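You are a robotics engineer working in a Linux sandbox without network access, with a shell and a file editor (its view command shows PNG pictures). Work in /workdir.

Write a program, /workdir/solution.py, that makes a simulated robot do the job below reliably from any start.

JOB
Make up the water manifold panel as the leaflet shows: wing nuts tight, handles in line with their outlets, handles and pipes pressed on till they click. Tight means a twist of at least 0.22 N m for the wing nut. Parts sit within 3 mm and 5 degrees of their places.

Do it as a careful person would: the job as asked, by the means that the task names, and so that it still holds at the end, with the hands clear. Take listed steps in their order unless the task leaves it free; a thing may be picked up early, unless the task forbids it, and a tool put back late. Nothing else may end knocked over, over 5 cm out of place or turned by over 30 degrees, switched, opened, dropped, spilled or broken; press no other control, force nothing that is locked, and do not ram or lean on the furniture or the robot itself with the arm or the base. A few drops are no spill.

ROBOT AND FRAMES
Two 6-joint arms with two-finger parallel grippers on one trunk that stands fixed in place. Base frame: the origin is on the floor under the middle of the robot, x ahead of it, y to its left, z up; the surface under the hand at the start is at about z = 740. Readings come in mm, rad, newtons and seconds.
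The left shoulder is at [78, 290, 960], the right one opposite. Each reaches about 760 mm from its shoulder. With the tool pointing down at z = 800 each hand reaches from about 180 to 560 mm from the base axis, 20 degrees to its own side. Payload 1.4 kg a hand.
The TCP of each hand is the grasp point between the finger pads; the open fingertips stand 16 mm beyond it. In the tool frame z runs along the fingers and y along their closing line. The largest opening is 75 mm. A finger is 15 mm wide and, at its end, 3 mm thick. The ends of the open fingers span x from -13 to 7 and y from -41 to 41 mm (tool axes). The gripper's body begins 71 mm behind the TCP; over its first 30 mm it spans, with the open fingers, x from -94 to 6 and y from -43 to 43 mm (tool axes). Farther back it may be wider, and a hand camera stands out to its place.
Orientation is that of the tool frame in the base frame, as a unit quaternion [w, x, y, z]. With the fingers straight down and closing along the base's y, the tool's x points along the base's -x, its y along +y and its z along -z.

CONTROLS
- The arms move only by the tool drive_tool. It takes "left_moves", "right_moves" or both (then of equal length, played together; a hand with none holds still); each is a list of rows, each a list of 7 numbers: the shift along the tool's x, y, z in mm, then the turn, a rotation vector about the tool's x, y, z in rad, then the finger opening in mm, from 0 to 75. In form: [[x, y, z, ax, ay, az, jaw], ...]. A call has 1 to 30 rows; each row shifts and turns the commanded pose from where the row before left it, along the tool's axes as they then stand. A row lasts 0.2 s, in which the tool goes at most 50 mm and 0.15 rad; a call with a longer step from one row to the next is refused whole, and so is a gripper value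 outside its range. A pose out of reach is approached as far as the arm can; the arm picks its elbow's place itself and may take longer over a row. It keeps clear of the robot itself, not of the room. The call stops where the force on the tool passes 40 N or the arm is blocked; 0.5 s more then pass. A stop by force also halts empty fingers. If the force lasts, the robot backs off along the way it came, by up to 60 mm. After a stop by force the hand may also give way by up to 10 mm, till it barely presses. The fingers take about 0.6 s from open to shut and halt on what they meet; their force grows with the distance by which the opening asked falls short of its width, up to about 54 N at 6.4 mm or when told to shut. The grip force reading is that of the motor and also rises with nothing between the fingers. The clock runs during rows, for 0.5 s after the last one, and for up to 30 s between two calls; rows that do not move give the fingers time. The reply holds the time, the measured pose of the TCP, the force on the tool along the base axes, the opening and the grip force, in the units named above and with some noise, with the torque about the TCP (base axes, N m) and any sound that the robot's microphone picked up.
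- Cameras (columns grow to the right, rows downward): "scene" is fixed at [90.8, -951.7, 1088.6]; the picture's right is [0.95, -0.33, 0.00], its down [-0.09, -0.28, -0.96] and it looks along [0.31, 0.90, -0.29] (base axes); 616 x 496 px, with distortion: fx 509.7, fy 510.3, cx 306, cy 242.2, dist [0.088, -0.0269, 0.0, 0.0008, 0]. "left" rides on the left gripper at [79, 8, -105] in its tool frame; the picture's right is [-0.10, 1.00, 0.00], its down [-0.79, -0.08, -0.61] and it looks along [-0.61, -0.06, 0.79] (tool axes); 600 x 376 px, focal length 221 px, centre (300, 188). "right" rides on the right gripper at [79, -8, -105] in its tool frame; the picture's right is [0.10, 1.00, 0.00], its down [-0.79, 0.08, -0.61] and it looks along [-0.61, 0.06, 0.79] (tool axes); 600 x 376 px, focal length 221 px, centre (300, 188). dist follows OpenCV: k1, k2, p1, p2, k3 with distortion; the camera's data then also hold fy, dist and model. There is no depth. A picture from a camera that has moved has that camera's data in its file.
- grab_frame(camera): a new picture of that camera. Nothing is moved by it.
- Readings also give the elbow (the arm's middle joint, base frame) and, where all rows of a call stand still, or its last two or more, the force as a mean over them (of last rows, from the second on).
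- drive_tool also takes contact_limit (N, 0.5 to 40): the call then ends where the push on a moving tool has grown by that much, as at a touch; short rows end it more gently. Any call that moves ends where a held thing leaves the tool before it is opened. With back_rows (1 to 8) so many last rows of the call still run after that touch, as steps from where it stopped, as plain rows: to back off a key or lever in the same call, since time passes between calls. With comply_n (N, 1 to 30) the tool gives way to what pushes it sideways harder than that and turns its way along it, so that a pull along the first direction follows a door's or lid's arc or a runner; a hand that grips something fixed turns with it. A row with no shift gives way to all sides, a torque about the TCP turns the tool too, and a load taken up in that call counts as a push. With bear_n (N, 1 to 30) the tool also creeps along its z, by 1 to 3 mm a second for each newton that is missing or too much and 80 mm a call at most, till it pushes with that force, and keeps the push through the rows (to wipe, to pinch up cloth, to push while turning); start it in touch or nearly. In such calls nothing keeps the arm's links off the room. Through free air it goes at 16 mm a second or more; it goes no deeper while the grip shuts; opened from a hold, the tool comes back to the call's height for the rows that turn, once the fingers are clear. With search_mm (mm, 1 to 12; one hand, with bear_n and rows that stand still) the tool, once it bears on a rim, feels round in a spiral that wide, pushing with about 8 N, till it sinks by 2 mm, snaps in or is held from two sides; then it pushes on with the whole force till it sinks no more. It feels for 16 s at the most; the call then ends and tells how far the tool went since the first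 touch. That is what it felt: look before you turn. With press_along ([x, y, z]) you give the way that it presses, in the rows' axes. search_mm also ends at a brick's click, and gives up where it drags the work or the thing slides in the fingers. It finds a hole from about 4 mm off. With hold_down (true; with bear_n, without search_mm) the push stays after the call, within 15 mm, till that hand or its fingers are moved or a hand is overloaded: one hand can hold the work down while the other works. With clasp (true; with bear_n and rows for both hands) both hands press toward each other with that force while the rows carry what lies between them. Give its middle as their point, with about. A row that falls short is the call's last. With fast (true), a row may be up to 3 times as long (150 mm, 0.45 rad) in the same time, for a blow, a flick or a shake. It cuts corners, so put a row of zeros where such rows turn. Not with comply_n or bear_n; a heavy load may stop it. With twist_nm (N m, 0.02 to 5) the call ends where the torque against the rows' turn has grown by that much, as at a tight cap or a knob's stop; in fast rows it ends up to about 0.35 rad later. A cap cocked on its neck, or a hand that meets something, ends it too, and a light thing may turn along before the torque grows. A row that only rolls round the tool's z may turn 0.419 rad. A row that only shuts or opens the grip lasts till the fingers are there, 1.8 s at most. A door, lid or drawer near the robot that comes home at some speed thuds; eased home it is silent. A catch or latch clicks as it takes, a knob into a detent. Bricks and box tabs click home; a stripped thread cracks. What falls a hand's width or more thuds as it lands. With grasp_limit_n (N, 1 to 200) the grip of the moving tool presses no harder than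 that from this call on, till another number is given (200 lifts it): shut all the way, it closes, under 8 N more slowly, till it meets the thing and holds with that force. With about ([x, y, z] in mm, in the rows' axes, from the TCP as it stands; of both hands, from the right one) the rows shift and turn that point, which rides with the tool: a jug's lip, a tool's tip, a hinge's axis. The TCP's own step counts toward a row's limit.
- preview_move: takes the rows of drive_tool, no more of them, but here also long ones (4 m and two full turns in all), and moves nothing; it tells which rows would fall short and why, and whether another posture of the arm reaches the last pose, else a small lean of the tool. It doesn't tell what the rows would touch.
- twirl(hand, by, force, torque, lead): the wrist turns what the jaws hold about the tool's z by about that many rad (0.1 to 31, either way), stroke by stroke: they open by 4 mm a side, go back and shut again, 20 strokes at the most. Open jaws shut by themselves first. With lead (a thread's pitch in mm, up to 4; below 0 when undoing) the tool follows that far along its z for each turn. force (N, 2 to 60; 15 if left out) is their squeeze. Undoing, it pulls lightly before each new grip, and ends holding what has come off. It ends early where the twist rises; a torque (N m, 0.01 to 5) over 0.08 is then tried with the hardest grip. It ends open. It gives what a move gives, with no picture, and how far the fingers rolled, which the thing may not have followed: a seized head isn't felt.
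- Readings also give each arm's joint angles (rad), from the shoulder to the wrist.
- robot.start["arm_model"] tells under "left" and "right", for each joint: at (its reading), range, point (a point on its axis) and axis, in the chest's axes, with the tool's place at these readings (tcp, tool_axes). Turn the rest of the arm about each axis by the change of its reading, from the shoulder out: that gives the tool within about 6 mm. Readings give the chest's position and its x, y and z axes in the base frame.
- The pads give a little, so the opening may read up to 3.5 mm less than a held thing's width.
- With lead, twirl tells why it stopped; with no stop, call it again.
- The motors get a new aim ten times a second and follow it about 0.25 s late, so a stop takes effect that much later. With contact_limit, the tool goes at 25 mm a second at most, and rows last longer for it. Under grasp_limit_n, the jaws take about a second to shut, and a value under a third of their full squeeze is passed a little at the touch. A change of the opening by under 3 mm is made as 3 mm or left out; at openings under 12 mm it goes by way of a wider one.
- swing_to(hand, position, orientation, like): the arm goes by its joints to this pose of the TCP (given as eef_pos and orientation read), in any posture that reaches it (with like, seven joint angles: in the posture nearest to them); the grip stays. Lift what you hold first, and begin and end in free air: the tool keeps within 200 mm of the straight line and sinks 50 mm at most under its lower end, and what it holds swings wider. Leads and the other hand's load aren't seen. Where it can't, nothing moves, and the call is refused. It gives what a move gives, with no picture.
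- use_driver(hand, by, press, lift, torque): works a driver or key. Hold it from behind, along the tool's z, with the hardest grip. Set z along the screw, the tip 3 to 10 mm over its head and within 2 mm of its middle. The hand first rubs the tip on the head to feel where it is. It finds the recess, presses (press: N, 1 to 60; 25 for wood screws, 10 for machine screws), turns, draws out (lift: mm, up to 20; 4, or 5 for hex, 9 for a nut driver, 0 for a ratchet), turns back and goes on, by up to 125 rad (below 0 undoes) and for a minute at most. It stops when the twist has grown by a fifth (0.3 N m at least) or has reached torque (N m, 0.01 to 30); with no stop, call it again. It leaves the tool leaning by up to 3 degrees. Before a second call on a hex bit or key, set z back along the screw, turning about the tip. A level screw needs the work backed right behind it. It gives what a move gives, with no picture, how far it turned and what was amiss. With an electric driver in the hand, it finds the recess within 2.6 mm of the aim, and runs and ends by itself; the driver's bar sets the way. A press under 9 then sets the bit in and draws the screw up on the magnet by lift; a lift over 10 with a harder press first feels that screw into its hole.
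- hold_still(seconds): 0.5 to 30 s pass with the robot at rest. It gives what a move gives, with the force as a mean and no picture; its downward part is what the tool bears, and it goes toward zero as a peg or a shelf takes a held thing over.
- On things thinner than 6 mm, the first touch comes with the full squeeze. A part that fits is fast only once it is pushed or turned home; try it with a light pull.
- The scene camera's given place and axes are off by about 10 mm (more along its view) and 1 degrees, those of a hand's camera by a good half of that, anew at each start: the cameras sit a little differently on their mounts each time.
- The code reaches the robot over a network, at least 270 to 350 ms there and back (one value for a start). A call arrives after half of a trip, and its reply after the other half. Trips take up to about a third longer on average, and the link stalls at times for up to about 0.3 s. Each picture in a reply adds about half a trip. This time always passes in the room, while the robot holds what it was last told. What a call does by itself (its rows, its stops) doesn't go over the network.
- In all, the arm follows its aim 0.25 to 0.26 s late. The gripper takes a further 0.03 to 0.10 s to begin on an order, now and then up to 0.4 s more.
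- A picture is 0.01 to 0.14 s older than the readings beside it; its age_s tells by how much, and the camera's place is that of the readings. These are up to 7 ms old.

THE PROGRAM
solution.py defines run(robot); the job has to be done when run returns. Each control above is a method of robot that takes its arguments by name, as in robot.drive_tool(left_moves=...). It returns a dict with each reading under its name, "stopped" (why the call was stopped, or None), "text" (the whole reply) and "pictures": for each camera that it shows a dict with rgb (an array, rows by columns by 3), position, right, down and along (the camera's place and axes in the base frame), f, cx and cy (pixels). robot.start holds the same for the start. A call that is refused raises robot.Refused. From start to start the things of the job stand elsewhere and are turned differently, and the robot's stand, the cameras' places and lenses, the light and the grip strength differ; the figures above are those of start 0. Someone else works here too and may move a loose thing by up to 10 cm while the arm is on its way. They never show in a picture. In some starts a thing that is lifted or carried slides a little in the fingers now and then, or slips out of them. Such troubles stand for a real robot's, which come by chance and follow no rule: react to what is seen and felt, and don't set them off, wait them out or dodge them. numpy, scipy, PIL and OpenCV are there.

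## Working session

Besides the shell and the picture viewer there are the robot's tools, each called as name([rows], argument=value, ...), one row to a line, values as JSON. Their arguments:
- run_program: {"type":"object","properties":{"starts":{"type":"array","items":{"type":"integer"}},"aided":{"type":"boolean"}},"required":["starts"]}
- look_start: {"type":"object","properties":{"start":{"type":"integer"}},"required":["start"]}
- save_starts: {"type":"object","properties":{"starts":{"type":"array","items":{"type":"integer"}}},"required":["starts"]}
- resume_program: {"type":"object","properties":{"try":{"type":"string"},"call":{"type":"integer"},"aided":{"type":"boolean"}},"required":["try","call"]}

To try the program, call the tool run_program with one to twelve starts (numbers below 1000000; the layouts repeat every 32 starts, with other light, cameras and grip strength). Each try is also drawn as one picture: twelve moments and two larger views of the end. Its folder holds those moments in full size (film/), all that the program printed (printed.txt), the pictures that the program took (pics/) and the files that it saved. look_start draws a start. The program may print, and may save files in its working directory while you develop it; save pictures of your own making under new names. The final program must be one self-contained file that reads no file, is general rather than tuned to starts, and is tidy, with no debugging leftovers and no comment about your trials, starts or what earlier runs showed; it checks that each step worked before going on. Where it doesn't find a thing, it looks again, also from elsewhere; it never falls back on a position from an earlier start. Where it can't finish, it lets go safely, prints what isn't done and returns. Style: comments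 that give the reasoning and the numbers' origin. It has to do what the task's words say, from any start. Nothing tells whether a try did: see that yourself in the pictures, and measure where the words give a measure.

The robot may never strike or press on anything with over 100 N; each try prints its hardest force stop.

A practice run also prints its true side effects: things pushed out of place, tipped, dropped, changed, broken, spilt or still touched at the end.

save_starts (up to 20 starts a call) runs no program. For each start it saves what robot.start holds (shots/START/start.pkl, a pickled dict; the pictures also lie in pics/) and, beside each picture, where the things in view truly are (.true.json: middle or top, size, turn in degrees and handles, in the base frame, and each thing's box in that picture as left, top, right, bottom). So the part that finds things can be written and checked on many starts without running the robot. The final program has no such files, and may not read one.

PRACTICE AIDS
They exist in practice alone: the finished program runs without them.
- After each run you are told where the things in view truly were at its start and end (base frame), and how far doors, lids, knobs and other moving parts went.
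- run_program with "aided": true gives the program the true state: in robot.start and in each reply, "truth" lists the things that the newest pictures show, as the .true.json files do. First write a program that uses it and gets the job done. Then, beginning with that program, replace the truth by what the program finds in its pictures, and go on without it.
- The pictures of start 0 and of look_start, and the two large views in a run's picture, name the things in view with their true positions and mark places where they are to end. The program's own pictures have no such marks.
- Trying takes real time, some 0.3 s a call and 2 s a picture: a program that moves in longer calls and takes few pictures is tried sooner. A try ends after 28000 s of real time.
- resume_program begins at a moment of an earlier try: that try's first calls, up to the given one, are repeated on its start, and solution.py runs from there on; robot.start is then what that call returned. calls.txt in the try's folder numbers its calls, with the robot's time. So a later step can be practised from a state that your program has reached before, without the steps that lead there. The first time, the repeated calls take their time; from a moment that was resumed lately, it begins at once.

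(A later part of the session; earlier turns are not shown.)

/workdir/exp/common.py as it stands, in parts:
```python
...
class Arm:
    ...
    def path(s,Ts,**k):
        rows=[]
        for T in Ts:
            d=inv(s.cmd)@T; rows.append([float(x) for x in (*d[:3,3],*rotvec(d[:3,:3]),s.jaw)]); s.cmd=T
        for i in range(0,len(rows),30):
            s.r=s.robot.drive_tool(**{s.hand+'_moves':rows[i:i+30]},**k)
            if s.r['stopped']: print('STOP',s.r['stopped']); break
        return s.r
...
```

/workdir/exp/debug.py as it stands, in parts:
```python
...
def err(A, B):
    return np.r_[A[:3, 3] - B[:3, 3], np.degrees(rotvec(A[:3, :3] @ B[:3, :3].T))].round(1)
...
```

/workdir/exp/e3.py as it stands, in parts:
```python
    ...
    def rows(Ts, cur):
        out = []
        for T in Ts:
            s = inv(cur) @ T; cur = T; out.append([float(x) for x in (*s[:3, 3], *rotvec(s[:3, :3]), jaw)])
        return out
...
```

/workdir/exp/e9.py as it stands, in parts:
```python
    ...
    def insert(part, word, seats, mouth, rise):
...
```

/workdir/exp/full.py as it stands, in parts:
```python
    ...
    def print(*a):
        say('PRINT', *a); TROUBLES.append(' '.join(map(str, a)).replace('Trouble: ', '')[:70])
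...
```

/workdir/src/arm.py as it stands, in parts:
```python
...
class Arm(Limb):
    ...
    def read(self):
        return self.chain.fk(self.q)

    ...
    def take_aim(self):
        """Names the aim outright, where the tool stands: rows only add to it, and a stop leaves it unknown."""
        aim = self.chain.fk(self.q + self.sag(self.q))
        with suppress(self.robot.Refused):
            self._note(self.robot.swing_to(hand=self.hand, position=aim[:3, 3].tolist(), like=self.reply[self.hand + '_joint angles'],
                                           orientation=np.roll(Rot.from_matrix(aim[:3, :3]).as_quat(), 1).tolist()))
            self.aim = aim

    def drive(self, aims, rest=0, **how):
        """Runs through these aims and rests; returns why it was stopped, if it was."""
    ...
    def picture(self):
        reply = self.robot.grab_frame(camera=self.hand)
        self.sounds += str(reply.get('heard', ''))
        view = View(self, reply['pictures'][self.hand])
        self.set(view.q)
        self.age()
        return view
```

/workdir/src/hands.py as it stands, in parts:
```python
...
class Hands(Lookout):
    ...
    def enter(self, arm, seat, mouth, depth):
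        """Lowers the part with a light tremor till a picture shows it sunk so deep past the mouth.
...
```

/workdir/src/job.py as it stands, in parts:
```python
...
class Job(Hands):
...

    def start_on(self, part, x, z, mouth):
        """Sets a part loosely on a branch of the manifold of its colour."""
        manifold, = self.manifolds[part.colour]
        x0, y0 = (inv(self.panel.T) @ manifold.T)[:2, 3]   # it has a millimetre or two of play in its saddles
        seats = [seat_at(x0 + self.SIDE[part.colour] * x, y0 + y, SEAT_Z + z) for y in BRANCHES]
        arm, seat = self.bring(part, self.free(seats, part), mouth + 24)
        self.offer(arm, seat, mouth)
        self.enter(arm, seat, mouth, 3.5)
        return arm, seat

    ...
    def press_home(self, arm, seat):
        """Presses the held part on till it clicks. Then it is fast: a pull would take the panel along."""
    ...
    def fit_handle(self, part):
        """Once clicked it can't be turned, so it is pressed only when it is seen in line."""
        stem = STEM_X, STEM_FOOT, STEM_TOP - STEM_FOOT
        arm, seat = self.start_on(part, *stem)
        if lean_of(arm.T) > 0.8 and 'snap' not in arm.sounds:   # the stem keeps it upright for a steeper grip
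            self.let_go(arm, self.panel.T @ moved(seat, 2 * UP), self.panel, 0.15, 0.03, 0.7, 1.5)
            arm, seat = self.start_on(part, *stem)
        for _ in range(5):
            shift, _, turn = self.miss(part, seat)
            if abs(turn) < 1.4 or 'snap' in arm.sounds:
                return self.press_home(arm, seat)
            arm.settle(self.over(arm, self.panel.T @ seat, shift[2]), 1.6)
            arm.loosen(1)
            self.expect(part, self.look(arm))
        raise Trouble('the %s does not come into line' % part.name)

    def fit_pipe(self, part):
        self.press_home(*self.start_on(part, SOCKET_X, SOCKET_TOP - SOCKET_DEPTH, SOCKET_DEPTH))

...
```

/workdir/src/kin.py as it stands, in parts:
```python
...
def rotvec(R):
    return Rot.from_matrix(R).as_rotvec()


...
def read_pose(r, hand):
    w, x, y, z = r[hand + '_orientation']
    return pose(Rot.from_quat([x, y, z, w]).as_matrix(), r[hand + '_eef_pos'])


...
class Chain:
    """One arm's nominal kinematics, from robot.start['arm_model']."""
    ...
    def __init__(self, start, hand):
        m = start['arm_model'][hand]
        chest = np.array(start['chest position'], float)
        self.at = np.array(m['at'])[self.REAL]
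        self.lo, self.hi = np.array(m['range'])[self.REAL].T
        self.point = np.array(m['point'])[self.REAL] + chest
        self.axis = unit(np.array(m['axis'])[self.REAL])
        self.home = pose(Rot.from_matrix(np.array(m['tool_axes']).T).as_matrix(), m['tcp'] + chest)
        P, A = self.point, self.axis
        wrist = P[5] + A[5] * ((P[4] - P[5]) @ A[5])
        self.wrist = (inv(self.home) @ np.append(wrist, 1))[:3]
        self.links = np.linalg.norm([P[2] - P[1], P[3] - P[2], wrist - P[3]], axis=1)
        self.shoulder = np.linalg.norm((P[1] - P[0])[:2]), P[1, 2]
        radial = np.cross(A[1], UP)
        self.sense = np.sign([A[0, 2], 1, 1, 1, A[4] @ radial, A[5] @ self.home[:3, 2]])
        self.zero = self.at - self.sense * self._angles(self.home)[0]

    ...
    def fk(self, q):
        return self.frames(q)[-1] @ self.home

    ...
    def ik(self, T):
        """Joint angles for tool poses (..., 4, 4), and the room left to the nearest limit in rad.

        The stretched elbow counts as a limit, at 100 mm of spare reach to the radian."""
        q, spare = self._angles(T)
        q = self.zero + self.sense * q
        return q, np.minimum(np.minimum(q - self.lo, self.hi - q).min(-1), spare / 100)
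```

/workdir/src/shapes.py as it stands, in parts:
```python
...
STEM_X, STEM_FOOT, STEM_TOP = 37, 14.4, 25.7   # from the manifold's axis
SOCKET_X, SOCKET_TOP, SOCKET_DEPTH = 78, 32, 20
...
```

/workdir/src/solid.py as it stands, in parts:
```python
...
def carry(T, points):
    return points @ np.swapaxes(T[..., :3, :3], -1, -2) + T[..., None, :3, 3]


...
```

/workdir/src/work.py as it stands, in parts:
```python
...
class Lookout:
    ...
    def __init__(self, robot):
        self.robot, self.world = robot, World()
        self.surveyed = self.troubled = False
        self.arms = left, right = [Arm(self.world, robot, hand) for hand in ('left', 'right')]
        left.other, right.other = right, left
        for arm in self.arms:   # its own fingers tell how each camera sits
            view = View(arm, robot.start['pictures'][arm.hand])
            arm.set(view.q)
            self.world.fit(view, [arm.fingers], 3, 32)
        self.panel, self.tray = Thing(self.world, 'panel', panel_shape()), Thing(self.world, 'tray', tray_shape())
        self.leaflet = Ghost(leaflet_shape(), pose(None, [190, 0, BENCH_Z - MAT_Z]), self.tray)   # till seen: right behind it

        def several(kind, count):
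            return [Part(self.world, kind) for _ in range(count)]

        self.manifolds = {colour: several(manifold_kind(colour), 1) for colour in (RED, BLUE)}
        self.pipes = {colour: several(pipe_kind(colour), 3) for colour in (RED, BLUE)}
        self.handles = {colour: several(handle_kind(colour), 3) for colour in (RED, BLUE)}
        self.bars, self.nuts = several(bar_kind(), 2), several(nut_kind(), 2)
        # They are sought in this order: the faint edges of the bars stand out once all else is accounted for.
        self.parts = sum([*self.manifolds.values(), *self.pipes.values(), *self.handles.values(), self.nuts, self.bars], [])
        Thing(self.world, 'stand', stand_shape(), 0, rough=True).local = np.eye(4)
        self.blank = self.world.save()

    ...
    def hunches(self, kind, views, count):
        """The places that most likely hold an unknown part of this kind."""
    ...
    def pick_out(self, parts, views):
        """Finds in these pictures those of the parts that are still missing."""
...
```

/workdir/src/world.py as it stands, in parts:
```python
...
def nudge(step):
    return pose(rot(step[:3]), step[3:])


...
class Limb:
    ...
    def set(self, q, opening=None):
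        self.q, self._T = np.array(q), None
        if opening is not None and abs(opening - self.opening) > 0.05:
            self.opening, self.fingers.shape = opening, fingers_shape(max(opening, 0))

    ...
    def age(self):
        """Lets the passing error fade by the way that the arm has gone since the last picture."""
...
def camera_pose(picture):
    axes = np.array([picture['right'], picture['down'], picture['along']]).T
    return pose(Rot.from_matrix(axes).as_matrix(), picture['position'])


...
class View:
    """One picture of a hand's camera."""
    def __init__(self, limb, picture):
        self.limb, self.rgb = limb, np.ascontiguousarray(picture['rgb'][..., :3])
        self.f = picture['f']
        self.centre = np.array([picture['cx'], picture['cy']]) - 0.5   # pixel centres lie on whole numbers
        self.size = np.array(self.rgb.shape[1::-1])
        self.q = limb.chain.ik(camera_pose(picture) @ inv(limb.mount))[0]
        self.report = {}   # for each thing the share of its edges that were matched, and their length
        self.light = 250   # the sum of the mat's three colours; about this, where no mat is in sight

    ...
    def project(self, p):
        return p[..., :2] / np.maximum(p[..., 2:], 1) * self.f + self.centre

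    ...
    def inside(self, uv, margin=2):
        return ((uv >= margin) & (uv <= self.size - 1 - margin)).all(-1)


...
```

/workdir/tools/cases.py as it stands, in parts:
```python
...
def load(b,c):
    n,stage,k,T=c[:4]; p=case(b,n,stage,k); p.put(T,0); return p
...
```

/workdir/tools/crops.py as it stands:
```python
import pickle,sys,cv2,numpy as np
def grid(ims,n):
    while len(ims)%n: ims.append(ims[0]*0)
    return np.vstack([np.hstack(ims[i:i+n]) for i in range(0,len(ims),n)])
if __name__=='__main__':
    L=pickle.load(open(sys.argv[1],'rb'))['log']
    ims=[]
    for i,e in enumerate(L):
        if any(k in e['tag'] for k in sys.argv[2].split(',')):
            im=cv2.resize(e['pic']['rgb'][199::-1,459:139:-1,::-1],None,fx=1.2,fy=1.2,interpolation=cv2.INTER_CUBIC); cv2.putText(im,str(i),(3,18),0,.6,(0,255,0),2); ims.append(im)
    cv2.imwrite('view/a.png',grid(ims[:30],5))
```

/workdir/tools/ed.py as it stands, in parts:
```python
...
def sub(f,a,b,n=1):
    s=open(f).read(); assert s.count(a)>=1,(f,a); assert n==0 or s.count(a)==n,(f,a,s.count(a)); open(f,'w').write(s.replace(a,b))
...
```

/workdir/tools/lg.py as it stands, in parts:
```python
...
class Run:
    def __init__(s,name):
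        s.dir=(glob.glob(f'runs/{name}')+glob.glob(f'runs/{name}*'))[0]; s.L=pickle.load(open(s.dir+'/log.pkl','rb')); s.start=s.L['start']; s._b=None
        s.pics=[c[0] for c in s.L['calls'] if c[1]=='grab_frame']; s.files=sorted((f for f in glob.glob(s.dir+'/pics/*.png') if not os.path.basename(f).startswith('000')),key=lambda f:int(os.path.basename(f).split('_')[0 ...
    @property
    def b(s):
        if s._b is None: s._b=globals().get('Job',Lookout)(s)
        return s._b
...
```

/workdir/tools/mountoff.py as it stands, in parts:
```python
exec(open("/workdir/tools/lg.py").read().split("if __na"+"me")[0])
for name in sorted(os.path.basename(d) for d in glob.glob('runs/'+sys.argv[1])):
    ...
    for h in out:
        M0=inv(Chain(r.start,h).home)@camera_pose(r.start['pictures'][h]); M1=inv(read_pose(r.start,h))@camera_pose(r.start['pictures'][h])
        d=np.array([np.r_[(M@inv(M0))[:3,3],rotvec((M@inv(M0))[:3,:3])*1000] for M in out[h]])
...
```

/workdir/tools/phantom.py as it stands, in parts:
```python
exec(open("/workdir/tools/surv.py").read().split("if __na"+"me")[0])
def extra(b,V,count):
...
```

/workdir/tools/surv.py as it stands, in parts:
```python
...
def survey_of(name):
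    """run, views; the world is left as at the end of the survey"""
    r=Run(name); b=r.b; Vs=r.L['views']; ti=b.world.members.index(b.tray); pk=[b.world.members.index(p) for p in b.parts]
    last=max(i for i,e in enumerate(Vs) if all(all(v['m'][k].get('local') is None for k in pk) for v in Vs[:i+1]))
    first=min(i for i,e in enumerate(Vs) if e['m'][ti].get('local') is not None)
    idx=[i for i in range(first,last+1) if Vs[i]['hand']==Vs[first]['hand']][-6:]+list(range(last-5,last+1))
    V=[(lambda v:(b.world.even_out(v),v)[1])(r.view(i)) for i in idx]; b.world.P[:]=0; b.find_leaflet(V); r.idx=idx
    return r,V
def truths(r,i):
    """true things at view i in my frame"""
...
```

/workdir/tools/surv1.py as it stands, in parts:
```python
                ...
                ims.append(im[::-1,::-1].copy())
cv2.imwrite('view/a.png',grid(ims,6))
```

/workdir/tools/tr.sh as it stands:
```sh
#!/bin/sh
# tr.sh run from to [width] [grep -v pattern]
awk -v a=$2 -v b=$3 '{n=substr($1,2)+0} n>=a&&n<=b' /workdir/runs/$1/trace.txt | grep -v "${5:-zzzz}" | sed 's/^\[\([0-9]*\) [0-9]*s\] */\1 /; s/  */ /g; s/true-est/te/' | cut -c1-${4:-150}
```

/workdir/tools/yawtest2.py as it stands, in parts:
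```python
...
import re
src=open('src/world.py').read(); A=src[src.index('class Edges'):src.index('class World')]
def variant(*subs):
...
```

```bash
cd /workdir; cat > tools/mountoff2.py <<'E'
exec(open("/workdir/tools/lg.py").read().split("if __na"+"me")[0])
r=Run(sys.argv[1]); H=sys.argv[2]; last={}; ch=Chain(r.start,H); M0=inv(ch.home)@camera_pose(r.start['pictures'][H]); k_=0
for n,f,k,o in r.L['calls']:
    if f!='grab_frame': last=o; lk=k
    elif last and k['camera']==H:
        p=json.load(open(r.files[r.pics.index(n)][:-4]+'.json')); A=camera_pose(p)@inv(M0); B=read_pose(last,H)
        k_+=1
        if eval(sys.argv[3]): print(n,'base',err(A,B),'dq',((ch.ik(A)[0]-ch.ik(B)[0])*1000).round(),'q',ch.ik(B)[0].round(2),'dj',((ch.ik(B)[0]-np.array(last[H+'_joint angles'])[Chain.REAL])*1000).round(),'chest',last.get('chest position'),p.get('age_s'))
E
OMP_NUM_THREADS=1 python3 tools/mountoff2.py 029_start29 left 'k_%9==0 or 1235<n<1275'; python3 -c "
import json,glob
print(json.load(open(sorted(glob.glob('/workdir/runs/029_start29/pics/*.json'))[30])))"
```

```text
30 base [ 0.7  0.1 -0.1 -0.  -0.1  0. ] dq [-1.  2. -2. -0.  0. -0.] q [0.23 0.57 1.47 1.35 1.47 1.08] dj [-0.  1. -3.  3.  2.  1.] chest [-0.1, -0.0, 960.0] 0.018
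114 base [-0.4  0.6  0.1 -0.   0.1  0. ] dq [-1. -3.  6. -2. -1. -0.] q [0.74 1.04 0.89 1.11 1.65 0.76] dj [ 0.  1. -4.  2.  1.  0.] chest [-0.1, -0.0, 960.0] 0.027
174 base [-0.5  0.4 -0.2  0.1  0.2 -0. ] dq [-0.  1. -1.  4. -0. -1.] q [0.56 0.8  1.16 1.06 1.63 0.59] dj [ 0. -1.  1. -3.  1.  1.] chest [-0.1, -0.0, 960.0] 0.046
236 base [ 1.3 -0.4  0.3  0.1 -0.1  0.1] dq [  1.   5. -12.   5.   3.   2.] q [0.37 0.9  1.05 1.18 1.38 1.74] dj [-1.  2. -4.  2. -0. -3.] chest [-0.1, -0.0, 960.0] 0.017
295 base [-0.2  0.4 -0.3 -0.   0.1 -0.1] dq [-1. -0.  2. -0. -2. -2.] q [0.53 0.74 1.28 0.81 1.6  0.2 ] dj [ 1. -0.  1. -1.  2.  2.] chest [-0.1, -0.0, 960.0] 0.042
376 base [-0.5  0.6 -0.5  0.1  0.1 -0. ] dq [-1. -1.  3. -1. -0. -1.] q [0.53 0.73 1.27 0.82 1.57 0.11] dj [ 0. -2.  0. -2. -1. -1.] chest [-0.1, -0.0, 960.0] 0.021
478 base [-0.6  0.3 -0.3  0.   0.1 -0. ] dq [-0. -2.  4. -1. -0. -0.] q [0.53 0.74 1.28 0.8  1.59 0.16] dj [-0. -2.  1. -1. -0. -1.] chest [-0.1, -0.0, 960.0] 0.038
842 base [0.4 2.2 0.5 0.2 0.1 0.1] dq [-5. -2.  2.  2.  2. -4.] q [ 0.65  0.73  1.77  0.88  1.91 -1.39] dj [ 1. -1. -0.  0.  1. -0.] chest [-0.1, -0.0, 960.0] 0.017
877 base [-0.4  0.2 -0.1  0.   0.   0. ] dq [ 0. -1.  2. -1. -0.  0.] q [0.66 0.86 1.09 1.1  1.64 0.67] dj [-0.  0.  1. -0. -0. -1.] chest [-0.1, -0.0, 960.0] 0.029
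993 base [-0.4  1.3 -0.5  0.1  0.1  0. ] dq [-3. -0.  2.  0. -0. -3.] q [ 0.37  0.37  2.11  0.4   1.35 -0.63] dj [-1. -1.  1.  1.  0. -2.] chest [-0.1, -0.0, 960.0] 0.019
1132 base [ 1.8  0.5  0.3  0.  -0.1 -0. ] dq [ -0.   6. -11.   4.   1.  -1.] q [-0.1   0.72  1.38  1.06  1.56  1.5 ] dj [-0.  0.  0. -1.  0.  1.] chest [-0.1, -0.0, 960.0] 0.043
1175 base [ 1.2  2.4 -0.1  0.2  0.1 -0. ] dq [-5. -1.  2.  3.  2. -6.] q [ 0.82  0.64  1.26  1.27  1.54 -1.73] dj [-0. -1. -0. -0. -1.  1.] chest [-0.1, -0.0, 960.0] 0.019
1233 base [ 2.   0.3  0.4  0.  -0.1 -0. ] dq [  0.   8. -16.   5.   0.  -1.] q [-0.15  0.92  1.03  1.2   1.38  1.71] dj [ 1.  0. -2.  2.  2.  1.] chest [-0.1, -0.0, 960.0] 0.026
1237 base [ 1.2  2.5 -0.1  0.2 -0.  -0. ] dq [-4. -5. 10. -3.  2. -5.] q [ 0.95  0.81  0.93  1.41  1.71 -1.64] dj [-0.  3. -5.  3. -1.  1.] chest [-0.1, -0.0, 960.0] 0.025
1239 base [ 1.3  1.5  1.1  0.1 -0.1 -0.1] dq [-3. -3.  2.  1.  2. -4.] q [ 0.95  0.81  1.    1.36  1.72 -1.65] dj [ 1.  1. -3.  1.  1.  0.] chest [-0.1, -0.0, 960.0] 0.025
1244 base [1.1 2.5 0.4 0.3 0.  0. ] dq [-4. -2.  3.  3.  3. -4.] q [ 0.95  0.8   1.02  1.34  1.72 -1.65] dj [-1. -2.  3. -2. -0. -0.] chest [-0.1, -0.0, 960.0] 0.036
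1246 base [ 1.3  2.5  0.2  0.2 -0.   0. ] dq [-4. -3.  5.  1.  3. -3.] q [ 0.95  0.8   1.03  1.34  1.71 -1.65] dj [-1.  0. -0. -0. -1. -1.] chest [-0.1, -0.0, 960.0] 0.039
1249 base [1.1 2.2 0.5 0.2 0.  0. ] dq [-4. -3.  4.  1.  2. -4.] q [ 0.95  0.8   1.03  1.34  1.71 -1.66] dj [-1.  0. -0.  1.  1. -1.] chest [-0.1, -0.0, 960.0] 0.038
1256 base [1.4 2.4 0.3 0.2 0.1 0. ] dq [-5. -1.  1.  3.  1. -4.] q [ 0.95  0.8   1.03  1.33  1.72 -1.66] dj [ 1. -2.  4. -3.  2. -1.] chest [-0.1, -0.0, 960.0] 0.041
1265 base [ 1.2  2.3  0.1  0.1 -0.  -0. ] dq [-5. -5.  9. -3.  1. -5.] q [ 0.95  0.8   1.03  1.33  1.72 -1.66] dj [-1.  2. -5.  4.  0.  1.] chest [-0.1, -0.0, 960.0] 0.035
1273 base [ 1.2  2.5  0.2  0.2 -0.   0.1] dq [-4. -3.  6. -0.  3. -3.] q [ 0.94  0.8   1.03  1.33  1.71 -1.67] dj [-1. -0.  0.  1. -1. -2.] chest [-0.1, -0.0, 960.0] 0.044
1282 base [ 1.1  2.7  0.3  0.2 -0.  -0. ] dq [-4. -5.  9. -2.  3. -5.] q [ 0.95  0.8   1.04  1.33  1.72 -1.66] dj [-1.  1. -3.  1. -0.  0.] chest [-0.1, -0.0, 960.0] 0.028
1360 base [ 1.6  0.   0.6  0.  -0.1  0. ] dq [-0.  3. -8.  4.  0. -0.] q [0.11 0.5  1.76 0.94 1.35 1.48] dj [ 1. -0.  1. -0.  1.  1.] chest [-0.1, -0.0, 960.0] 0.032
1389 base [1.3 2.  1.3 0.1 0.  0. ] dq [-4. -4.  2.  2.  1. -4.] q [ 1.    0.8   1.09  1.27  1.88 -1.58] dj [-1. -0. -0. -1.  1.  0.] chest [-0.1, -0.0, 960.0] 0.042
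1423 base [ 1.7  2.6  0.4  0.2 -0.1  0.1] dq [-5. -4.  6. -1.  3. -3.] q [ 1.05  0.83  1.02  1.21  1.88 -1.85] dj [-1.  1. -2.  1. -2. -2.] chest [-0.1, -0.0, 960.0] 0.044
{'position': [387.6, -371.4, 917.0], 'right': [-0.9487, 0.315, 0.0287], 'down': [0.2713, 0.7638, 0.5857], 'along': [0.1627, 0.5634, -0.81], 'f': 220.9, 'cx': 300.0, 'cy': 188.0, 'age_s': 0.031}
```

```bash
cd /workdir; cat > tools/mountoff3.py <<'E'
exec(open("/workdir/tools/lg.py").read().split("if __na"+"me")[0])
from scipy.optimize import least_squares
for name in sys.argv[1:]:
  r=Run(name)
  for H in 'left','right':
    last={}; ch=Chain(r.start,H); M0=inv(ch.home)@camera_pose(r.start['pictures'][H]); D=[]
    for n,f,k,o in r.L['calls']:
        if f!='grab_frame': last=o
        elif last and k['camera']==H:
            p=json.load(open(r.files[r.pics.index(n)][:-4]+'.json')); D.append((camera_pose(p),read_pose(last,H),np.array(last[H+'_joint angles'])[Chain.REAL]))
    C,B,J=map(np.array,zip(*D)); Q=ch.ik(B)[0]
    def res(P): 
        E=inv(P)@C@inv(M0); return np.c_[E[:,:3,3],rotvec(E[:,:3,:3])*200]
    def fit(f,n,label):
        s=least_squares(lambda x:res(f(x)).ravel(),np.zeros(n),loss='soft_l1',f_scale=.3); e=res(f(s.x)); print(name,H,label,'mad',np.median(abs(e),0).round(2),'p90',np.percentile(abs(e),90,0).round(1),'x',s.x.round(1))
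    N=lambda x:nudge(x*[1e-3,1e-3,1e-3,1,1,1])
    fit(lambda x:B@N(x),6,'tool')
    fit(lambda x:N(x[:6])@B@N(x[6:]),12,'both')
    fit(lambda x:ch.fk(Q+x[:6]/1000)@N(x[6:]),12,'zero')
    fit(lambda x:ch.fk(J)@N(x),6,'joints')
E
OMP_NUM_THREADS=1 python3 tools/mountoff3.py 029_start29 029_start19
```

```text
029_start29 left tool mad [0.95 0.89 0.21 0.26 0.21 0.12] p90 [1.6 1.3 0.6 0.5 0.5 0.3] x [ 1.4  0.7  0.4  0.8 -0.8  0.1]
029_start29 left both mad [0.14 0.12 0.17 0.14 0.13 0.11] p90 [0.3 0.3 0.4 0.3 0.3 0.2] x [ 1.4  0.1  0.1  0.8  2.3 -0.3  1.6  0.5  0.3  1.1 -1.  -0.2]
029_start29 left zero mad [0.18 0.21 0.17 0.14 0.11 0.11] p90 [0.5 0.6 0.4 0.4 0.3 0.3] x [-2.5  1.  -2.6  2.5  1.3 -3.2  2.   0.3 -0.5  1.1 -1.2  0.2]
029_start29 left joints mad [0.87 0.91 0.28 0.28 0.2  0.11] p90 [1.9 1.5 0.7 0.5 0.5 0.3] x [ 1.4  0.4  0.2  0.7 -0.7 -0.1]
029_start29 right tool mad [0.48 0.32 0.33 0.16 0.24 0.13] p90 [0.9 0.9 0.6 0.4 0.5 0.3] x [ 1.1 -0.4  0.3 -0.1 -0.4  0.2]
029_start29 right both mad [0.13 0.11 0.16 0.13 0.14 0.12] p90 [0.3 0.3 0.4 0.3 0.3 0.3] x [ 1.4  0.1 -0.1  0.7  1.1  1.4  1.8 -0.1 -0.1  0.6 -0.   1.1]
029_start29 right zero mad [0.16 0.18 0.19 0.15 0.14 0.13] p90 [0.5 0.4 0.4 0.3 0.4 0.3] x [-1.1  0.1 -4.   3.  -1.8  1.6  2.   0.3 -2.3  0.5 -0.2  0.9]
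029_start29 right joints mad [0.5  0.37 0.31 0.16 0.23 0.16] p90 [1.2 1.  0.7 0.4 0.4 0.3] x [ 1.  -0.4  0.5 -0.1 -0.3  0.2]
029_start19 left tool mad [0.79 0.32 0.12 0.17 0.29 0.12] p90 [1.2 1.3 0.3 0.5 0.6 0.3] x [-0.4 -1.3 -0.7 -0.3  0.6 -0.1]
029_start19 left both mad [0.13 0.12 0.18 0.11 0.13 0.11] p90 [0.3 0.3 0.4 0.3 0.3 0.3] x [-0.7  1.1 -0.1 -1.5 -1.5  0.3 -1.  -1.6 -0.6 -0.5  1.1 -0.3]
029_start19 left zero mad [0.19 0.22 0.15 0.14 0.14 0.12] p90 [0.4 0.6 0.3 0.3 0.3 0.3] x [ 1.5  0.6  0.5 -0.7 -1.6 -4.6 -1.2 -1.5 -6.8 -0.5  0.8 -0.4]
029_start19 left joints mad [0.75 0.42 0.26 0.19 0.32 0.13] p90 [1.2 1.4 0.6 0.5 0.5 0.3] x [-0.4 -1.3 -0.5 -0.5  0.6 -0. ]
029_start19 right tool mad [0.25 0.4  0.15 0.22 0.19 0.14] p90 [0.6 0.8 0.4 0.5 0.4 0.3] x [-0.5 -0.5 -0.6 -0.5  0.2 -0.2]
029_start19 right both mad [0.12 0.13 0.15 0.12 0.13 0.12] p90 [0.3 0.3 0.3 0.3 0.3 0.3] x [-0.8  1.  -0.5 -1.4 -0.5  1.  -1.  -1.2 -1.  -0.7  0.1  0.6]
029_start19 right zero mad [0.15 0.15 0.15 0.13 0.14 0.13] p90 [0.4 0.4 0.4 0.4 0.3 0.3] x [ 0.4 -2.   0.6  2.6  0.6  0.8 -0.9 -1.3 -1.1 -0.8  0.1  0.5]
029_start19 right joints mad [0.31 0.37 0.21 0.21 0.18 0.13] p90 [0.8 0.8 0.5 0.6 0.4 0.3] x [-0.3 -0.4 -0.5 -0.6  0.  -0.1]
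```

```bash
cd /workdir; cat > tools/mountoff4.py <<'E'
exec(open("/workdir/tools/lg.py").read().split("if __na"+"me")[0])
from scipy.optimize import least_squares
allE=[]
for name in sorted(os.path.basename(d) for d in glob.glob('runs/02[789]_*')):
  r=Run(name)
  if len(r.files)<20: continue
  for H in 'left','right':
    last={}; ch=Chain(r.start,H); M0=inv(ch.home)@camera_pose(r.start['pictures'][H]); D=[]; info=[]
    for n,f,k,o in r.L['calls']:
        if f!='grab_frame': last=o; lk=k
        elif last and k['camera']==H:
            p=json.load(open(r.files[r.pics.index(n)][:-4]+'.json')); D.append((camera_pose(p),read_pose(last,H))); rows=np.array(lk.get(H+'_moves',[[9]*7]))[:,:6]
            info.append((n,len(rows),int(np.argmax(np.r_[abs(rows[::-1]).sum(1)>0,True]))))
    C,B=map(np.array,zip(*D))
    def res(P): 
        E=inv(P)@C@inv(M0); return np.c_[E[:,:3,3],rotvec(E[:,:3,:3])*200]
    N=lambda x:nudge(x*[1e-3,1e-3,1e-3,1,1,1]); f=lambda x:N(x[:6])@B@N(x[6:])
    s=least_squares(lambda x:res(f(x)).ravel(),np.zeros(12),loss='soft_l1',f_scale=.3); e=res(f(s.x)); d=np.linalg.norm(e[:,:3],axis=1)
    allE+=[(a,b,*i) for a,b,i in zip(d,np.linalg.norm(e[:,3:],axis=1)*5,info)]
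    print(name,H,'A',s.x[:6].round(1),[(i,round(a,1)) for a,i in zip(d,info) if a>.9])
a=np.array(allE)
for rest in np.unique(a[:,4]): m=a[a[:,4]==rest]; print('rest',rest,len(m),np.percentile(m[:,0],[50,90,99,100]).round(2),np.percentile(m[:,1],[50,90,99,100]).round(1))
E
OMP_NUM_THREADS=1 python3 tools/mountoff4.py | cut -c1-200
```

```text
027_start15 left A [-0.8 -0.1 -0.5  0.7 -0.  -0.1] [((169, 9, 0), np.float64(2.7)), ((177, 9, 0), np.float64(0.9)), ((306, 9, 0), np.float64(2.0))]
027_start15 right A [-0.7 -0.2 -0.2  0.7 -0.8  0.5] [((823, 9, 0), np.float64(1.7)), ((877, 9, 0), np.float64(1.6)), ((996, 9, 0), np.float64(1.5)), ((1161, 9, 0), np.float64(1.5)), ((1198, 9, 0), np.
027_start16 left A [ 0.6 -0.   0.2 -0.4  1.4 -0.1] [((167, 9, 0), np.float64(1.4))]
027_start16 right A [ 0.9 -0.   0.1  0.4  1.3  1. ] [((618, 9, 0), np.float64(1.4)), ((624, 9, 0), np.float64(1.0)), ((928, 9, 0), np.float64(1.0))]
027_start24 left A [-0.7  0.4 -0.2 -0.9 -1.9  0.1] []
027_start24 right A [-0.5  0.5 -0.1 -1.2 -0.4  1.1] [((109, 9, 0), np.float64(0.9)), ((113, 9, 0), np.float64(1.5)), ((602, 9, 0), np.float64(2.6)), ((845, 9, 0), np.float64(1.4)), ((1006, 9, 0), np.f
027_start5 left A [ 0.5  0.4  0.4 -1.1  1.  -0.2] []
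027_start5 right A [0.4 0.2 0.2 0.  0.9 1.1] [((140, 9, 0), np.float64(1.6)), ((254, 9, 0), np.float64(2.6)), ((309, 9, 0), np.float64(1.7)), ((500, 9, 0), np.float64(1.2)), ((677, 9, 0), np.float64(1
028_start24 left A [-0.5  0.5 -0.1 -0.9 -1.7  0.1] []
028_start24 right A [-0.5  0.4 -0.1 -1.1 -0.4  1.2] [((115, 9, 0), np.float64(1.5)), ((356, 9, 0), np.float64(1.5)), ((465, 9, 0), np.float64(1.0)), ((468, 9, 0), np.float64(2.0)), ((637, 9, 0), np.fl
028_start5 left A [ 0.4  0.3 -0.1 -1.   1.1  0.1] []
028_start5 right A [ 0.3  0.3  0.2 -0.1  0.8  1.1] [((190, 9, 0), np.float64(1.4)), ((344, 9, 0), np.float64(1.0)), ((784, 9, 0), np.float64(1.5))]
028_start6 left A [ 0.2 -0.9  0.2  1.7 -0.4 -0.4] [((156, 9, 0), np.float64(1.0)), ((657, 9, 0), np.float64(1.1)), ((659, 9, 0), np.float64(1.5)), ((701, 9, 0), np.float64(1.3)), ((1349, 9, 0), np.flo
028_start6 right A [ 0.5 -0.8 -0.   0.6 -0.   0.7] []
028_start8 left A [ 0.6  0.5  0.3 -0.5  1.4 -0. ] [((206, 9, 0), np.float64(1.3)), ((209, 9, 0), np.float64(1.2)), ((260, 9, 0), np.float64(1.3)), ((277, 9, 0), np.float64(1.0)), ((906, 9, 0), np.floa
028_start8 right A [0.7 0.4 0.5 0.  0.6 1.2] [((517, 9, 0), np.float64(1.9)), ((803, 9, 0), np.float64(1.8))]
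029_start19 left A [-0.7  1.1 -0.1 -1.5 -1.5  0.3] [((999, 9, 0), np.float64(2.6))]
029_start19 right A [-0.8  1.  -0.5 -1.4 -0.5  1. ] [((592, 9, 0), np.float64(1.0)), ((793, 9, 0), np.float64(1.1))]
029_start29 left A [ 1.4  0.1  0.1  0.8  2.3 -0.3] [((228, 9, 0), np.float64(1.9)), ((1239, 9, 0), np.float64(1.4)), ((1291, 9, 0), np.float64(1.1)), ((1371, 9, 0), np.float64(1.1)), ((1387, 9, 0), np
029_start29 right A [ 1.4  0.1 -0.1  0.7  1.1  1.4] [((1111, 9, 0), np.float64(1.4))]
029_start6 left A [ 0.5 -0.9  0.   1.6 -0.1 -0.4] [((403, 9, 0), np.float64(1.5)), ((407, 9, 0), np.float64(1.3))]
029_start6 right A [ 0.6 -0.7 -0.   0.5  0.1  0.7] []
029_start8 left A [ 0.6  0.3  0.3 -0.3  1.4 -0.1] [((134, 9, 0), np.float64(1.2)), ((1265, 9, 0), np.float64(0.9)), ((1293, 9, 0), np.float64(2.2)), ((1334, 9, 0), np.float64(1.8))]
029_start8 right A [0.6 0.3 0.5 0.2 0.5 1.1] [((199, 9, 0), np.float64(1.5)), ((984, 9, 0), np.float64(1.7))]
rest 0.0 1090 [0.31 0.71 1.93 3.55] [1.4 2.5 5.5 9.1]
rest 1.0 157 [0.26 0.43 0.55 0.61] [1.3 1.9 2.4 2.6]
rest 2.0 380 [0.28 0.43 0.64 0.72] [1.4 2.1 2.7 3.1]
rest 3.0 1797 [0.26 0.44 0.65 1.5 ] [1.3 2.1 2.9 5.4]
```

```bash
cd /workdir; cat > tools/pipestat.py <<'E'
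import glob,re,sys
word=sys.argv[2] if len(sys.argv)>2 else 'fit_pipe'
for d in sorted(glob.glob('runs/'+sys.argv[1])):
    cur=None; out=[]
    try: L=open(d+'/trace.txt').readlines()
    except: continue
    for l in L:
        if 'STEP' in l:
            cur=[] if word in l else None
            if cur is not None: out.append(cur)
        elif cur is not None:
            m=re.search(r'\] +(down|press) \[ *(\S+) +(\S+) +(\S+?) *\] t\S+ y\S+ push (\d+)',l)
            if m: cur.append('%s%.0f%s'%('' if m[1]=='down' else 'p',float(m[4]),'/'+m[5] if m[5]!='0' else ''))
            elif 'PRINT' in l: cur.append('TROUBLE')
    print(d)
    for c in out:
        if c: print('   ',' '.join(c[-14:]))
E
python3 tools/pipestat.py '02[789]_*' | cut -c1-120
```

```text
runs/027_start15
    16 p10 p7 p5 p1/7 p-0/7 p-0/7 p-2/14
    19 16/3 p7 p3 p2 p0/7 p-0/7 p-2/14
    20 19/3 16/3 p10 p8 p4/7 p2/7 p1/7 p-0/14 p-1/14 p-3/21 p-4/21 p-10/28
    17 18 16/3 p10 p7 p3 p0 p-2 p-2/7 p-2/14 p-2/21 p-3/28 p-3/28 p-8/35
    26 20 20 18/3 16/3 p10 p6 p4 p1/7 p-0/7 p-0/7 p-2/14 p-2/14 p-6/21
    15 p11 p11/7 p8/14 p6/14 p6/14 p3/21 p2/21 p2/21 p-4/28 p-6/28 p-7/28 p-9/33 TROUBLE
    19 13 p8 p6 p2/7 p-1/7 p-2/7 p-3/7 p-3/14 p-4/21
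runs/027_start16
    19 17 17/3 17/6 26 18 14 p8 p6 p2/7 p-1/7 p-2/7 p-2/14
    15 p8 p6 p0 p-0 p0/7 p-0/14 p-0/21 p-2/28
    20 16 p11 p10 p6/7 p2/7 p-1/7 p-1/7 p-2/14 p-2/21
    17 14 p9 p7 p3/7 p-0/7 p-1/7 p-1/14 p-2/21 p-4/28 p-6/28
    19 17 15/3 p9 p6 p2 p0 p-2/7 p-3/7 p-3/14 p-4/21
    20 18/3 15/3 p8 p4 p2 p0/7 p-0/7 p-1/14 p-2/21
runs/027_start24
runs/027_start5
    16 p17 p12/7 p8/7 p3/7 p1/7 p1/7 p-0/14 p-0/14 p-4/21 p-5/21 p-6/21 p-7/21 p-10/28
    22 18 15 p12 p10/7 p7/7 p3/7 p0/7 p-0/7 p-2/14
    15 p10 p9 p9/7 p8/14 p7/14 p2/21 p-2/21 p-5/21 p-7/21 p-10/21 TROUBLE
    19 18 18/3 18/6 26 17 14 p7 p4 p2 p-0 p-1/7 p-1/14 p-2/21
    18 14 p9 p8 p5/7 p3/7 p1/7 p0/7 p0/14 p0/21
    18 14 p8 p5 p2 p0 p-0/7 p-1/14 p-2/14
    15 p9 p7 p2/7 p0/7 p-1/7 p-2/14 p-2/14 p-5/21 p-7/21 p-8/21 TROUBLE
    15/3 p9 p6 p4 p1 p0/7 p0/7 p-1/14 p-1/14 p-5/21 p-6/21 p-8/21 p-10/21 TROUBLE
    20 18 16/3 p9 p8 p4/7 p0/7 p-0/7 p-2/14 p-2/14 p-5/21 p-7/21 p-8/21 TROUBLE
    17 13 p8 p7 p5/7 p4/7 p2/7 p2/7 p-0/14 p-1/14 p-4/21 p-8/21 p-11/21 TROUBLE
    20 15 p10 p9 p3/7 p1/7 p0/7 p-1/14 p-1/14 p-4/21 p-6/21 p-5/21 p-11/28
runs/028_start24
    15 p10 p8 p2/7 p-0/7 p-1/7 p-3/14
    20 16 p11 p10 p6/7 p5/7 p4/7 p1/14 p1/14 p-4/21
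    19 15 p12 p7/7 p2/7 p-1/7 p-1/7 p-3/14
    20/6 26 14 p8 p6 p6/7 p6/14 p3/21 p2/21 p1/21 p-1/21 p-2/21 p-2/21 p-7/28
    20 15/3 p9 p8 p2/7 p1/7 p0/7 p-0/14 p-3/21
    19 16 p12 p10 p6/7 p2/7 p1/7 p-0/14
runs/028_start5
    20 18 14/3 p8 p5 p4 p2/7 p1/7 p0/14 p-2/21 p-3/21 p-4/21 p-5/21 p-7/28
    18 17 16/3 p12 p11/7 p10/7 p3/14 p0/14 p-1/14
    15 p10 p8 p4/7 p2/7 p1/7 p1/7 p0/14 p-2/21 p-3/21 p-7/28
    19 18 18/3 18/6 25 17 15 p8 p6 p4 p1/7 p0/7 p-0/14 p-1/21
    18 13 p6 p3 p0 p-1 p-2/7 p-2/14 p-2/21
    17 14 p9 p6 p4 p3/7 p2/14 p0/14 p-0/14 p-3/21
runs/028_start6
    17 12 p3 p1
    18 13 p7 p6 p3/4 p1/4 p0/4
    17 13 p5 p2 p1 p-1/4
    19 14 p10 p9 p7/4 p5/4 p4/4 p4/4
    17 13 p7 p5 p2/4 p1/4
    19 16 p10 p10 p6/4 p5/4 p3/4 p2/4
runs/028_start8
    18 16 p12 p10/4 p9/4 p8/4 p6/4 p6/4
    19 15 p9 p8 p6/4 p4/4 p3/4 p2/4 p1/4
    19 18 18/3 14/6 p8 p8 p6/4 p5/4 p4/4 p2/4 p1/4
    21 16 p8 p3 p-0
    21 15 p6 p2 p0
    19 14 p8 p6 p4/4 p2/4 p1/4
runs/029_start19
    19 15 p12 p8/7 p7/7 p6/14 p6/14 p3/21 p3/21 p-2/28
    18 14 p10 p9 p10/7 p11/14 p8/21 p7/21 p7/21 p3/28 p2/28 p-5/34
    TROUBLE
    18 16 p16 p16/7 p8/14 p1/14 p-2/14 p-3/14 p-4/21
    18 14 p9 p7 p5 p0/7 p-2/7 p-2/7 p-3/14
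    17 17 17/3 16/6 p16 p16/7 p16/14 p15/21 p14/28 p12/28 p10/28 p9/28 p8/28 p8/35
    21 19/3 16/3 p11 p11 p12/7 p12/14 p11/21 p5/28 p4/28 p4/28 p-2/34
runs/029_start29
    21 15 p11 p6/7 p1/7 p-0/7 p-0/7 p-1/14
    18 16 p13 p9/7 p4/7 p1/7 p1/7 p-0/14 p-3/21 p-4/21 p-4/21 p-9/28
    18 15 p11 p5/7 p2/7 p1/7 p1/7 p0/14 p-3/21
    19 19/3 18/6 26 17 14 p7 p5 p3 p1/7 p0/7 p-1/14 p-1/14 p-2/21
    19 19/3 19/6 27 19 19/3 19/6 24 18 18 18/3 18/6 25 TROUBLE
    18 17 14/3 p7 p5 p1/7 p-0/7 p-0/7 p-1/14 p-1/21 p-2/28
    19 18 17/3 13/3 p6 p2 p1 p1/7 p0/14 p-1/21
runs/029_start6
runs/029_start8
    19 16 p11 p8/7 p5/7 p2/7 p2/7 p-0/14 p-1/14
    22 19/3 16/3 p11 p8 p4/7 p2/7 p0/7 p0/7 p-1/14
    19 18 17/3 11/6 p6 p4/7 p1/7 p0/7 p-0/7 p-2/14 p-2/14
    20 15 p11 p8 p3/7 p2/7 p1/7 p1/14 p0/21
    19 14 p4 p1 p-0 p-0/7 p-1/14 p-4/21
    19 17/3 16/3 16/6 p16 p16/7 p15/14 p12/21 p9/21 p6/21 p6/21 p5/21 p5/28 TROUBLE
    18 16 p16 p11/7 p5/7 p2/7 p2/7 p4/14 p6/21
```

```bash
cd /workdir; sh tools/tr.sh 029_start29 818 850 170 "settle\|search" | head -30; echo; sh tools/tr.sh 029_start8 178 215 170 "settle\|search" | head -30; echo;  sh tools/tr.sh 029_start29 75 100 200 "settle\|search" | head -30
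```

```text
818 look 151 r pan 0.70 redhan 0.38 redhan 0.52 te [ 0.7 -0.2 -0.8] yaw -1 tilt 0
818 MARK 10
818 STEP fit_handle blue handle
818 ROUTE blue handle [690. 330. 748.] tilt 88 cost 25.5 left w 17 d 10 lean [47. 32.] goal None [404. 189. 766.] 3s
823 look 152 l pan 0.83 blupip 0.28 bluhan 0.58 te [ 2.3 -2.9 0.8] yaw -47 tilt 87
825 look 153 l pan 0.86 bluhan 0.50 te [ 2.7 -3. 0.7] yaw -47 tilt 87
827 grip [-0. 0.1 0.9 0.1 -0.3 0. ] 17.3
829 look 154 l pan 0.93 tra 0.45 bluhan 0.74 te [ 0.2 -0.4 0.5] yaw -51 tilt 87
832 look 155 l pan 0.91 bluhan 0.77 te [-0.2 0.7 2.2] yaw 61 tilt 91
833 down [-1.1 1.9 -1.1 0.2 0.4 0.2] push 0 F [-1.0, 0.5, -1.8] 
837 look 156 l pan 0.86 bluhan 0.70 te [ 1.1 -0.2 0.4] yaw 69 tilt 89
837 ROUTE blue handle [394. 186. 762.] tilt 84 cost 10.6 left w 40 d 12 lean [24. 42.] goal None [395. 172. 758.] 4s
840 look 157 l pan 0.88 bluhan 0.75 te [ 2. -0.4 -0.2] yaw 69 tilt 89
842 look 158 l pan 0.82 bluhan 0.76 te [ 1.9 -0.7 -0.8] yaw 69 tilt 89
844 grip [-1.1 0.1 -0.1 -0.1 0.3 -0.3] 41.4
846 look 159 l pan 0.89 bluhan 0.16 te [-1.5 -4. -2.1] yaw 28 tilt 89
846 PRINT Trouble: the blue handle is not where I thought
846 STEP fit_handle blue handle

178 look 48 l pan 0.82 clabar 0.85 te [-0.5 0.1 0.4] yaw 0 tilt 0
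178 CHECK clamp bar [ 0.1 -0.1 -0.3] t0.6 y0.2 te [-0.5 0.1 0.4] yaw 0 tilt 0
178 MARK 04
178 STEP fit_bar clamp bar
178 ROUTE clamp bar [ 509. -413. 760.] tilt 1 cost 2.8 right w 16 d 11.0 lean [11. 10.] goal 0 [ 559. -170. 812.] 1s
183 look 49 r clabar 0.83 te [0.9 0.9 0.2] yaw -90 tilt 0
185 look 50 r clabar 0.86 te [0.9 1. 0.1] yaw -90 tilt 0
187 grip [0.4 0.2 0.5 0.1 0.1 0. ] 15.3
189 look 51 r clabar 0.90 te [ 0.8 0.7 -1. ] yaw 89 tilt 1
192 look 52 r pan 0.81 clabar 0.90 [-0.3 -2.2 49.6] t0.8 y-0.6 te [-0.4 0.2 -0.5] yaw 0 tilt 2
194 look 53 r pan 0.80 clabar 0.90 [-2.1 -1. 33.4] t0.8 y-0.1 te [-0.6 0. -0.3] yaw 0 tilt 2
199 look 54 r pan 0.80 clabar 0.89 [-1.2 -0.5 29.2] t0.5 y0.0 te [-0.4 0.5 -0.1] yaw 0 tilt 1
200 down [-2. -0.8 24.8] t0.1 y0.0 push 0 F [-3.8, -1.1, 3.5] 
201 down [-2.3 -0.2 22.7] t0.3 y0.2 push 0 F [6.1, 0.8, 4.9] 
202 down [-2.6 -0.7 20. ] t0.7 y0.2 push 3 F [-8.5, -2.2, 1.1] 
203 down [-2.7 -1.4 17.1] t0.8 y0.1 push 3 F [-10.4, -2.0, -0.4] 
204 look 55 r pan 0.85 clabar 0.94 [-2. -1.1 25.3] t8.8 y0.3 te [-0.7 0.1 -0.1] yaw 1 tilt 9
205 down [-1.3 -1.7 29.2] t0.5 y-0.1 push 0 F [9.3, 2.7, -1.1] 
206 look 56 r pan 0.73 clabar 0.89 [-3.3 -1.9 27.4] t0.7 y0.2 te [-1.4 -0. 0.7] yaw 1 tilt 0
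206 PRINT Trouble: the clamp bar has turned in the fingers too far to be put in place
206 STEP fit_bar clamp bar
215 look 57 r pan 0.86 clabar 0.95 te [ 0.6 0.6 -0. ] yaw -32 tilt 0

75 look 20 r pan 0.88 
75 MARK 01
75 STEP fit_manifold hot manifold
75 ROUTE hot manifold [ 538. -261. 778.] tilt 0 cost 2.5 right w 30.4 d 8 lean [14. 14.] goal 0 [523. -38. 797.] 1s
78 look 21 r pan 0.85 hotman 0.69 te [-0.7 0.3 -0.7] yaw -90 tilt 0
80 look 22 r pan 0.82 hotman 0.64 te [-0.7 0.2 -0.9] yaw -90 tilt 0
83 grip [-0.8 -0.5 -0.8 -0.1 0.2 0.1] 29.9
84 9 {} [493.4, -233.0, 812.2] F [1.52, 0.25, -2.97] M [-0.02, -0.01, 0.01] o 0.0 stopped in row 9 (right hand): the held thing left the tool; the commanded pose 
85 PRINT Trouble: the hot manifold slipped out of the fingers
85 STEP fit_manifold cold manifold
88 look 23 r pan 0.84 hotman 0.17 
91 look 24 r pan 0.95 hotman 0.24 
91 ROUTE cold manifold [530. 186. 780.] tilt 0 cost 2.3 left w 20.3 d 8 lean [10. 10.] goal 0 [464. -38. 797.] 1s
96 look 25 l pan 0.55 colman 0.79 te [ 2. -1.1 -1.2] yaw -90 tilt 0
98 look 26 l colman 0.76 te [ 2. -1.2 -1.2] yaw -90 tilt 0
```

```bash
cd /workdir; mkdir -p bak/ctx16; cp src/*.py bak/ctx16/; grep -n "view\.q\|v\.q\|\.q = limb" -r src exp/debug.py exp/full.py tools/lg.py tools/surv.py tools/plantest.py; python3 - <<'E'
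import sys; sys.path.insert(0,'/workdir/tools')
from ed import *
sub('src/world.py',"""        self.q = limb.chain.ik(camera_pose(picture) @ inv(limb.mount))[0]
""","")
sub('src/arm.py',"""        reply = self.robot.grab_frame(camera=self.hand)
        self.sounds += str(reply.get('heard', ''))
        view = View(self, reply['pictures'][self.hand])
        self.set(view.q)
        self.age()
        return view
""","""        \"\"\"A picture at rest. It goes with fresh readings, as its own given place strays from them by up to 3 mm.\"\"\"
        self.drive([], 1)
        reply = self.robot.grab_frame(camera=self.hand)
        self.sounds += str(reply.get('heard', ''))
        self.age()
        return View(self, reply['pictures'][self.hand])
""")
sub('src/work.py',"""            view = View(arm, robot.start['pictures'][arm.hand])
            arm.set(view.q)
            self.world.fit(view, [arm.fingers], 3, 32)
""","""            self.world.fit(View(arm, robot.start['pictures'][arm.hand]), [arm.fingers], 3, 32)
""")
sub('src/job.py',"def start_on(self, part, x, z, mouth):\n        \"\"\"Sets a part loosely on a branch of the manifold of its colour.\"\"\"","def start_on(self, part, x, z, mouth, depth):\n        \"\"\"Sets a part loosely on a branch of the manifold of its colour.\"\"\"")
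sub('src/job.py',"self.enter(arm, seat, mouth, 3.5)","self.enter(arm, seat, mouth, depth)")
sub('src/job.py',"stem = STEM_X, STEM_FOOT, STEM_TOP - STEM_FOOT\n","stem = STEM_X, STEM_FOOT, STEM_TOP - STEM_FOOT, 3.5\n")
sub('src/job.py',"""        self.press_home(*self.start_on(part, SOCKET_X, SOCKET_TOP - SOCKET_DEPTH, SOCKET_DEPTH))""","""        \"\"\"It is pressed only once it is 7 mm deep: for the first 4 it may still hang on the socket's chamfer.\"\"\"
        self.press_home(*self.start_on(part, SOCKET_X, SOCKET_TOP - SOCKET_DEPTH, SOCKET_DEPTH, 7))""")
E
cat tools/ed.py; cat tools/two.sh
```

```text
src/arm.py:267:        self.set(view.q)
src/world.py:212:        self.q = limb.chain.ik(camera_pose(picture) @ inv(limb.mount))[0]
src/work.py:49:            arm.set(view.q)
import re
def sub(f,a,b,n=1):
    s=open(f).read(); assert s.count(a)>=1,(f,a); assert n==0 or s.count(a)==n,(f,a,s.count(a)); open(f,'w').write(s.replace(a,b))
def span(f,a,z,b):
    s=open(f).read(); assert s.count(a)==1,(f,a,s.count(a)); i=s.index(a); j=s.index(z,i+1) if z else len(s); open(f,'w').write(s[:i]+b+s[j:])
#!/bin/sh
# two.sh script [args]: runs both halves in parallel
s=$1; shift; export OMP_NUM_THREADS=1
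timeout 575 python3 $s 1 2 "$@" > /workdir/view/s1.txt 2>&1 &
timeout 575 python3 $s 0 2 "$@" > /workdir/view/s0.txt 2>&1; wait; cat /workdir/view/s0.txt /workdir/view/s1.txt
```

```bash
cd /workdir; cat > /tmp/h.py <<'E'
exec(open("/workdir/tools/surv.py").read().split("if __na"+"me")[0])
r,V=survey_of('029_start19'); b=r.b; T=truths(r,r.idx[-1]); b.pick_out([p for p in b.parts if p not in b.nuts+b.bars],V)
print([(n,c.round(),carry(inv(b.tray.T),c[None]).round(),t) for n,c,t in T if 'nut' in n])
print(b.hunches(b.nuts[0].kind,V,14).round())
c=[c for n,c,t in T if 'nut' in n]
ims=[]
for v in V:
    for p in c:
        q=carry(inv(v.camera),p[None]); u=v.project(q)[0]
        if v.inside(u,4) and q[0,2]>40 and np.linalg.norm(q)<400:
            im=cv2.getRectSubPix(v.rgb[...,::-1].copy(),(60,60),tuple(map(float,u))); im=cv2.resize(im,None,fx=4,fy=4,interpolation=cv2.INTER_CUBIC)[::-1,::-1].copy(); cv2.putText(im,'%d %d'%(p[1],np.linalg.norm(q)),(3,18),0,.6,(255,255,0),2); ims.append(im)
cv2.imwrite('view/a.png',grid(ims,5))
E
OMP_NUM_THREADS=1 python3 /tmp/h.py
```

```text
[('wing nut', array([ 340., -414.,  761.]), array([[-160., -382.,    6.]]), 90), ('wing nut', array([352., 324., 764.]), array([[-126.,  355.,   10.]]), 0)]
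[[ 352.  324.  761.]
 [ 412.  302.  761.]
 [ 547.   86.  779.]
 [ 414.  250.  761.]
 [ 432. -361.  761.]
 [ 431. -309.  761.]
 [ 338.   96.  779.]
 [ 425. -398.  761.]
 [ 349. -408.  761.]
 [ 411.  346.  761.]
 [ 291. -194.  747.]
 [ 547. -194.  761.]
 [ 276.  166.  747.]
 [ 683.   98.  747.]]
```

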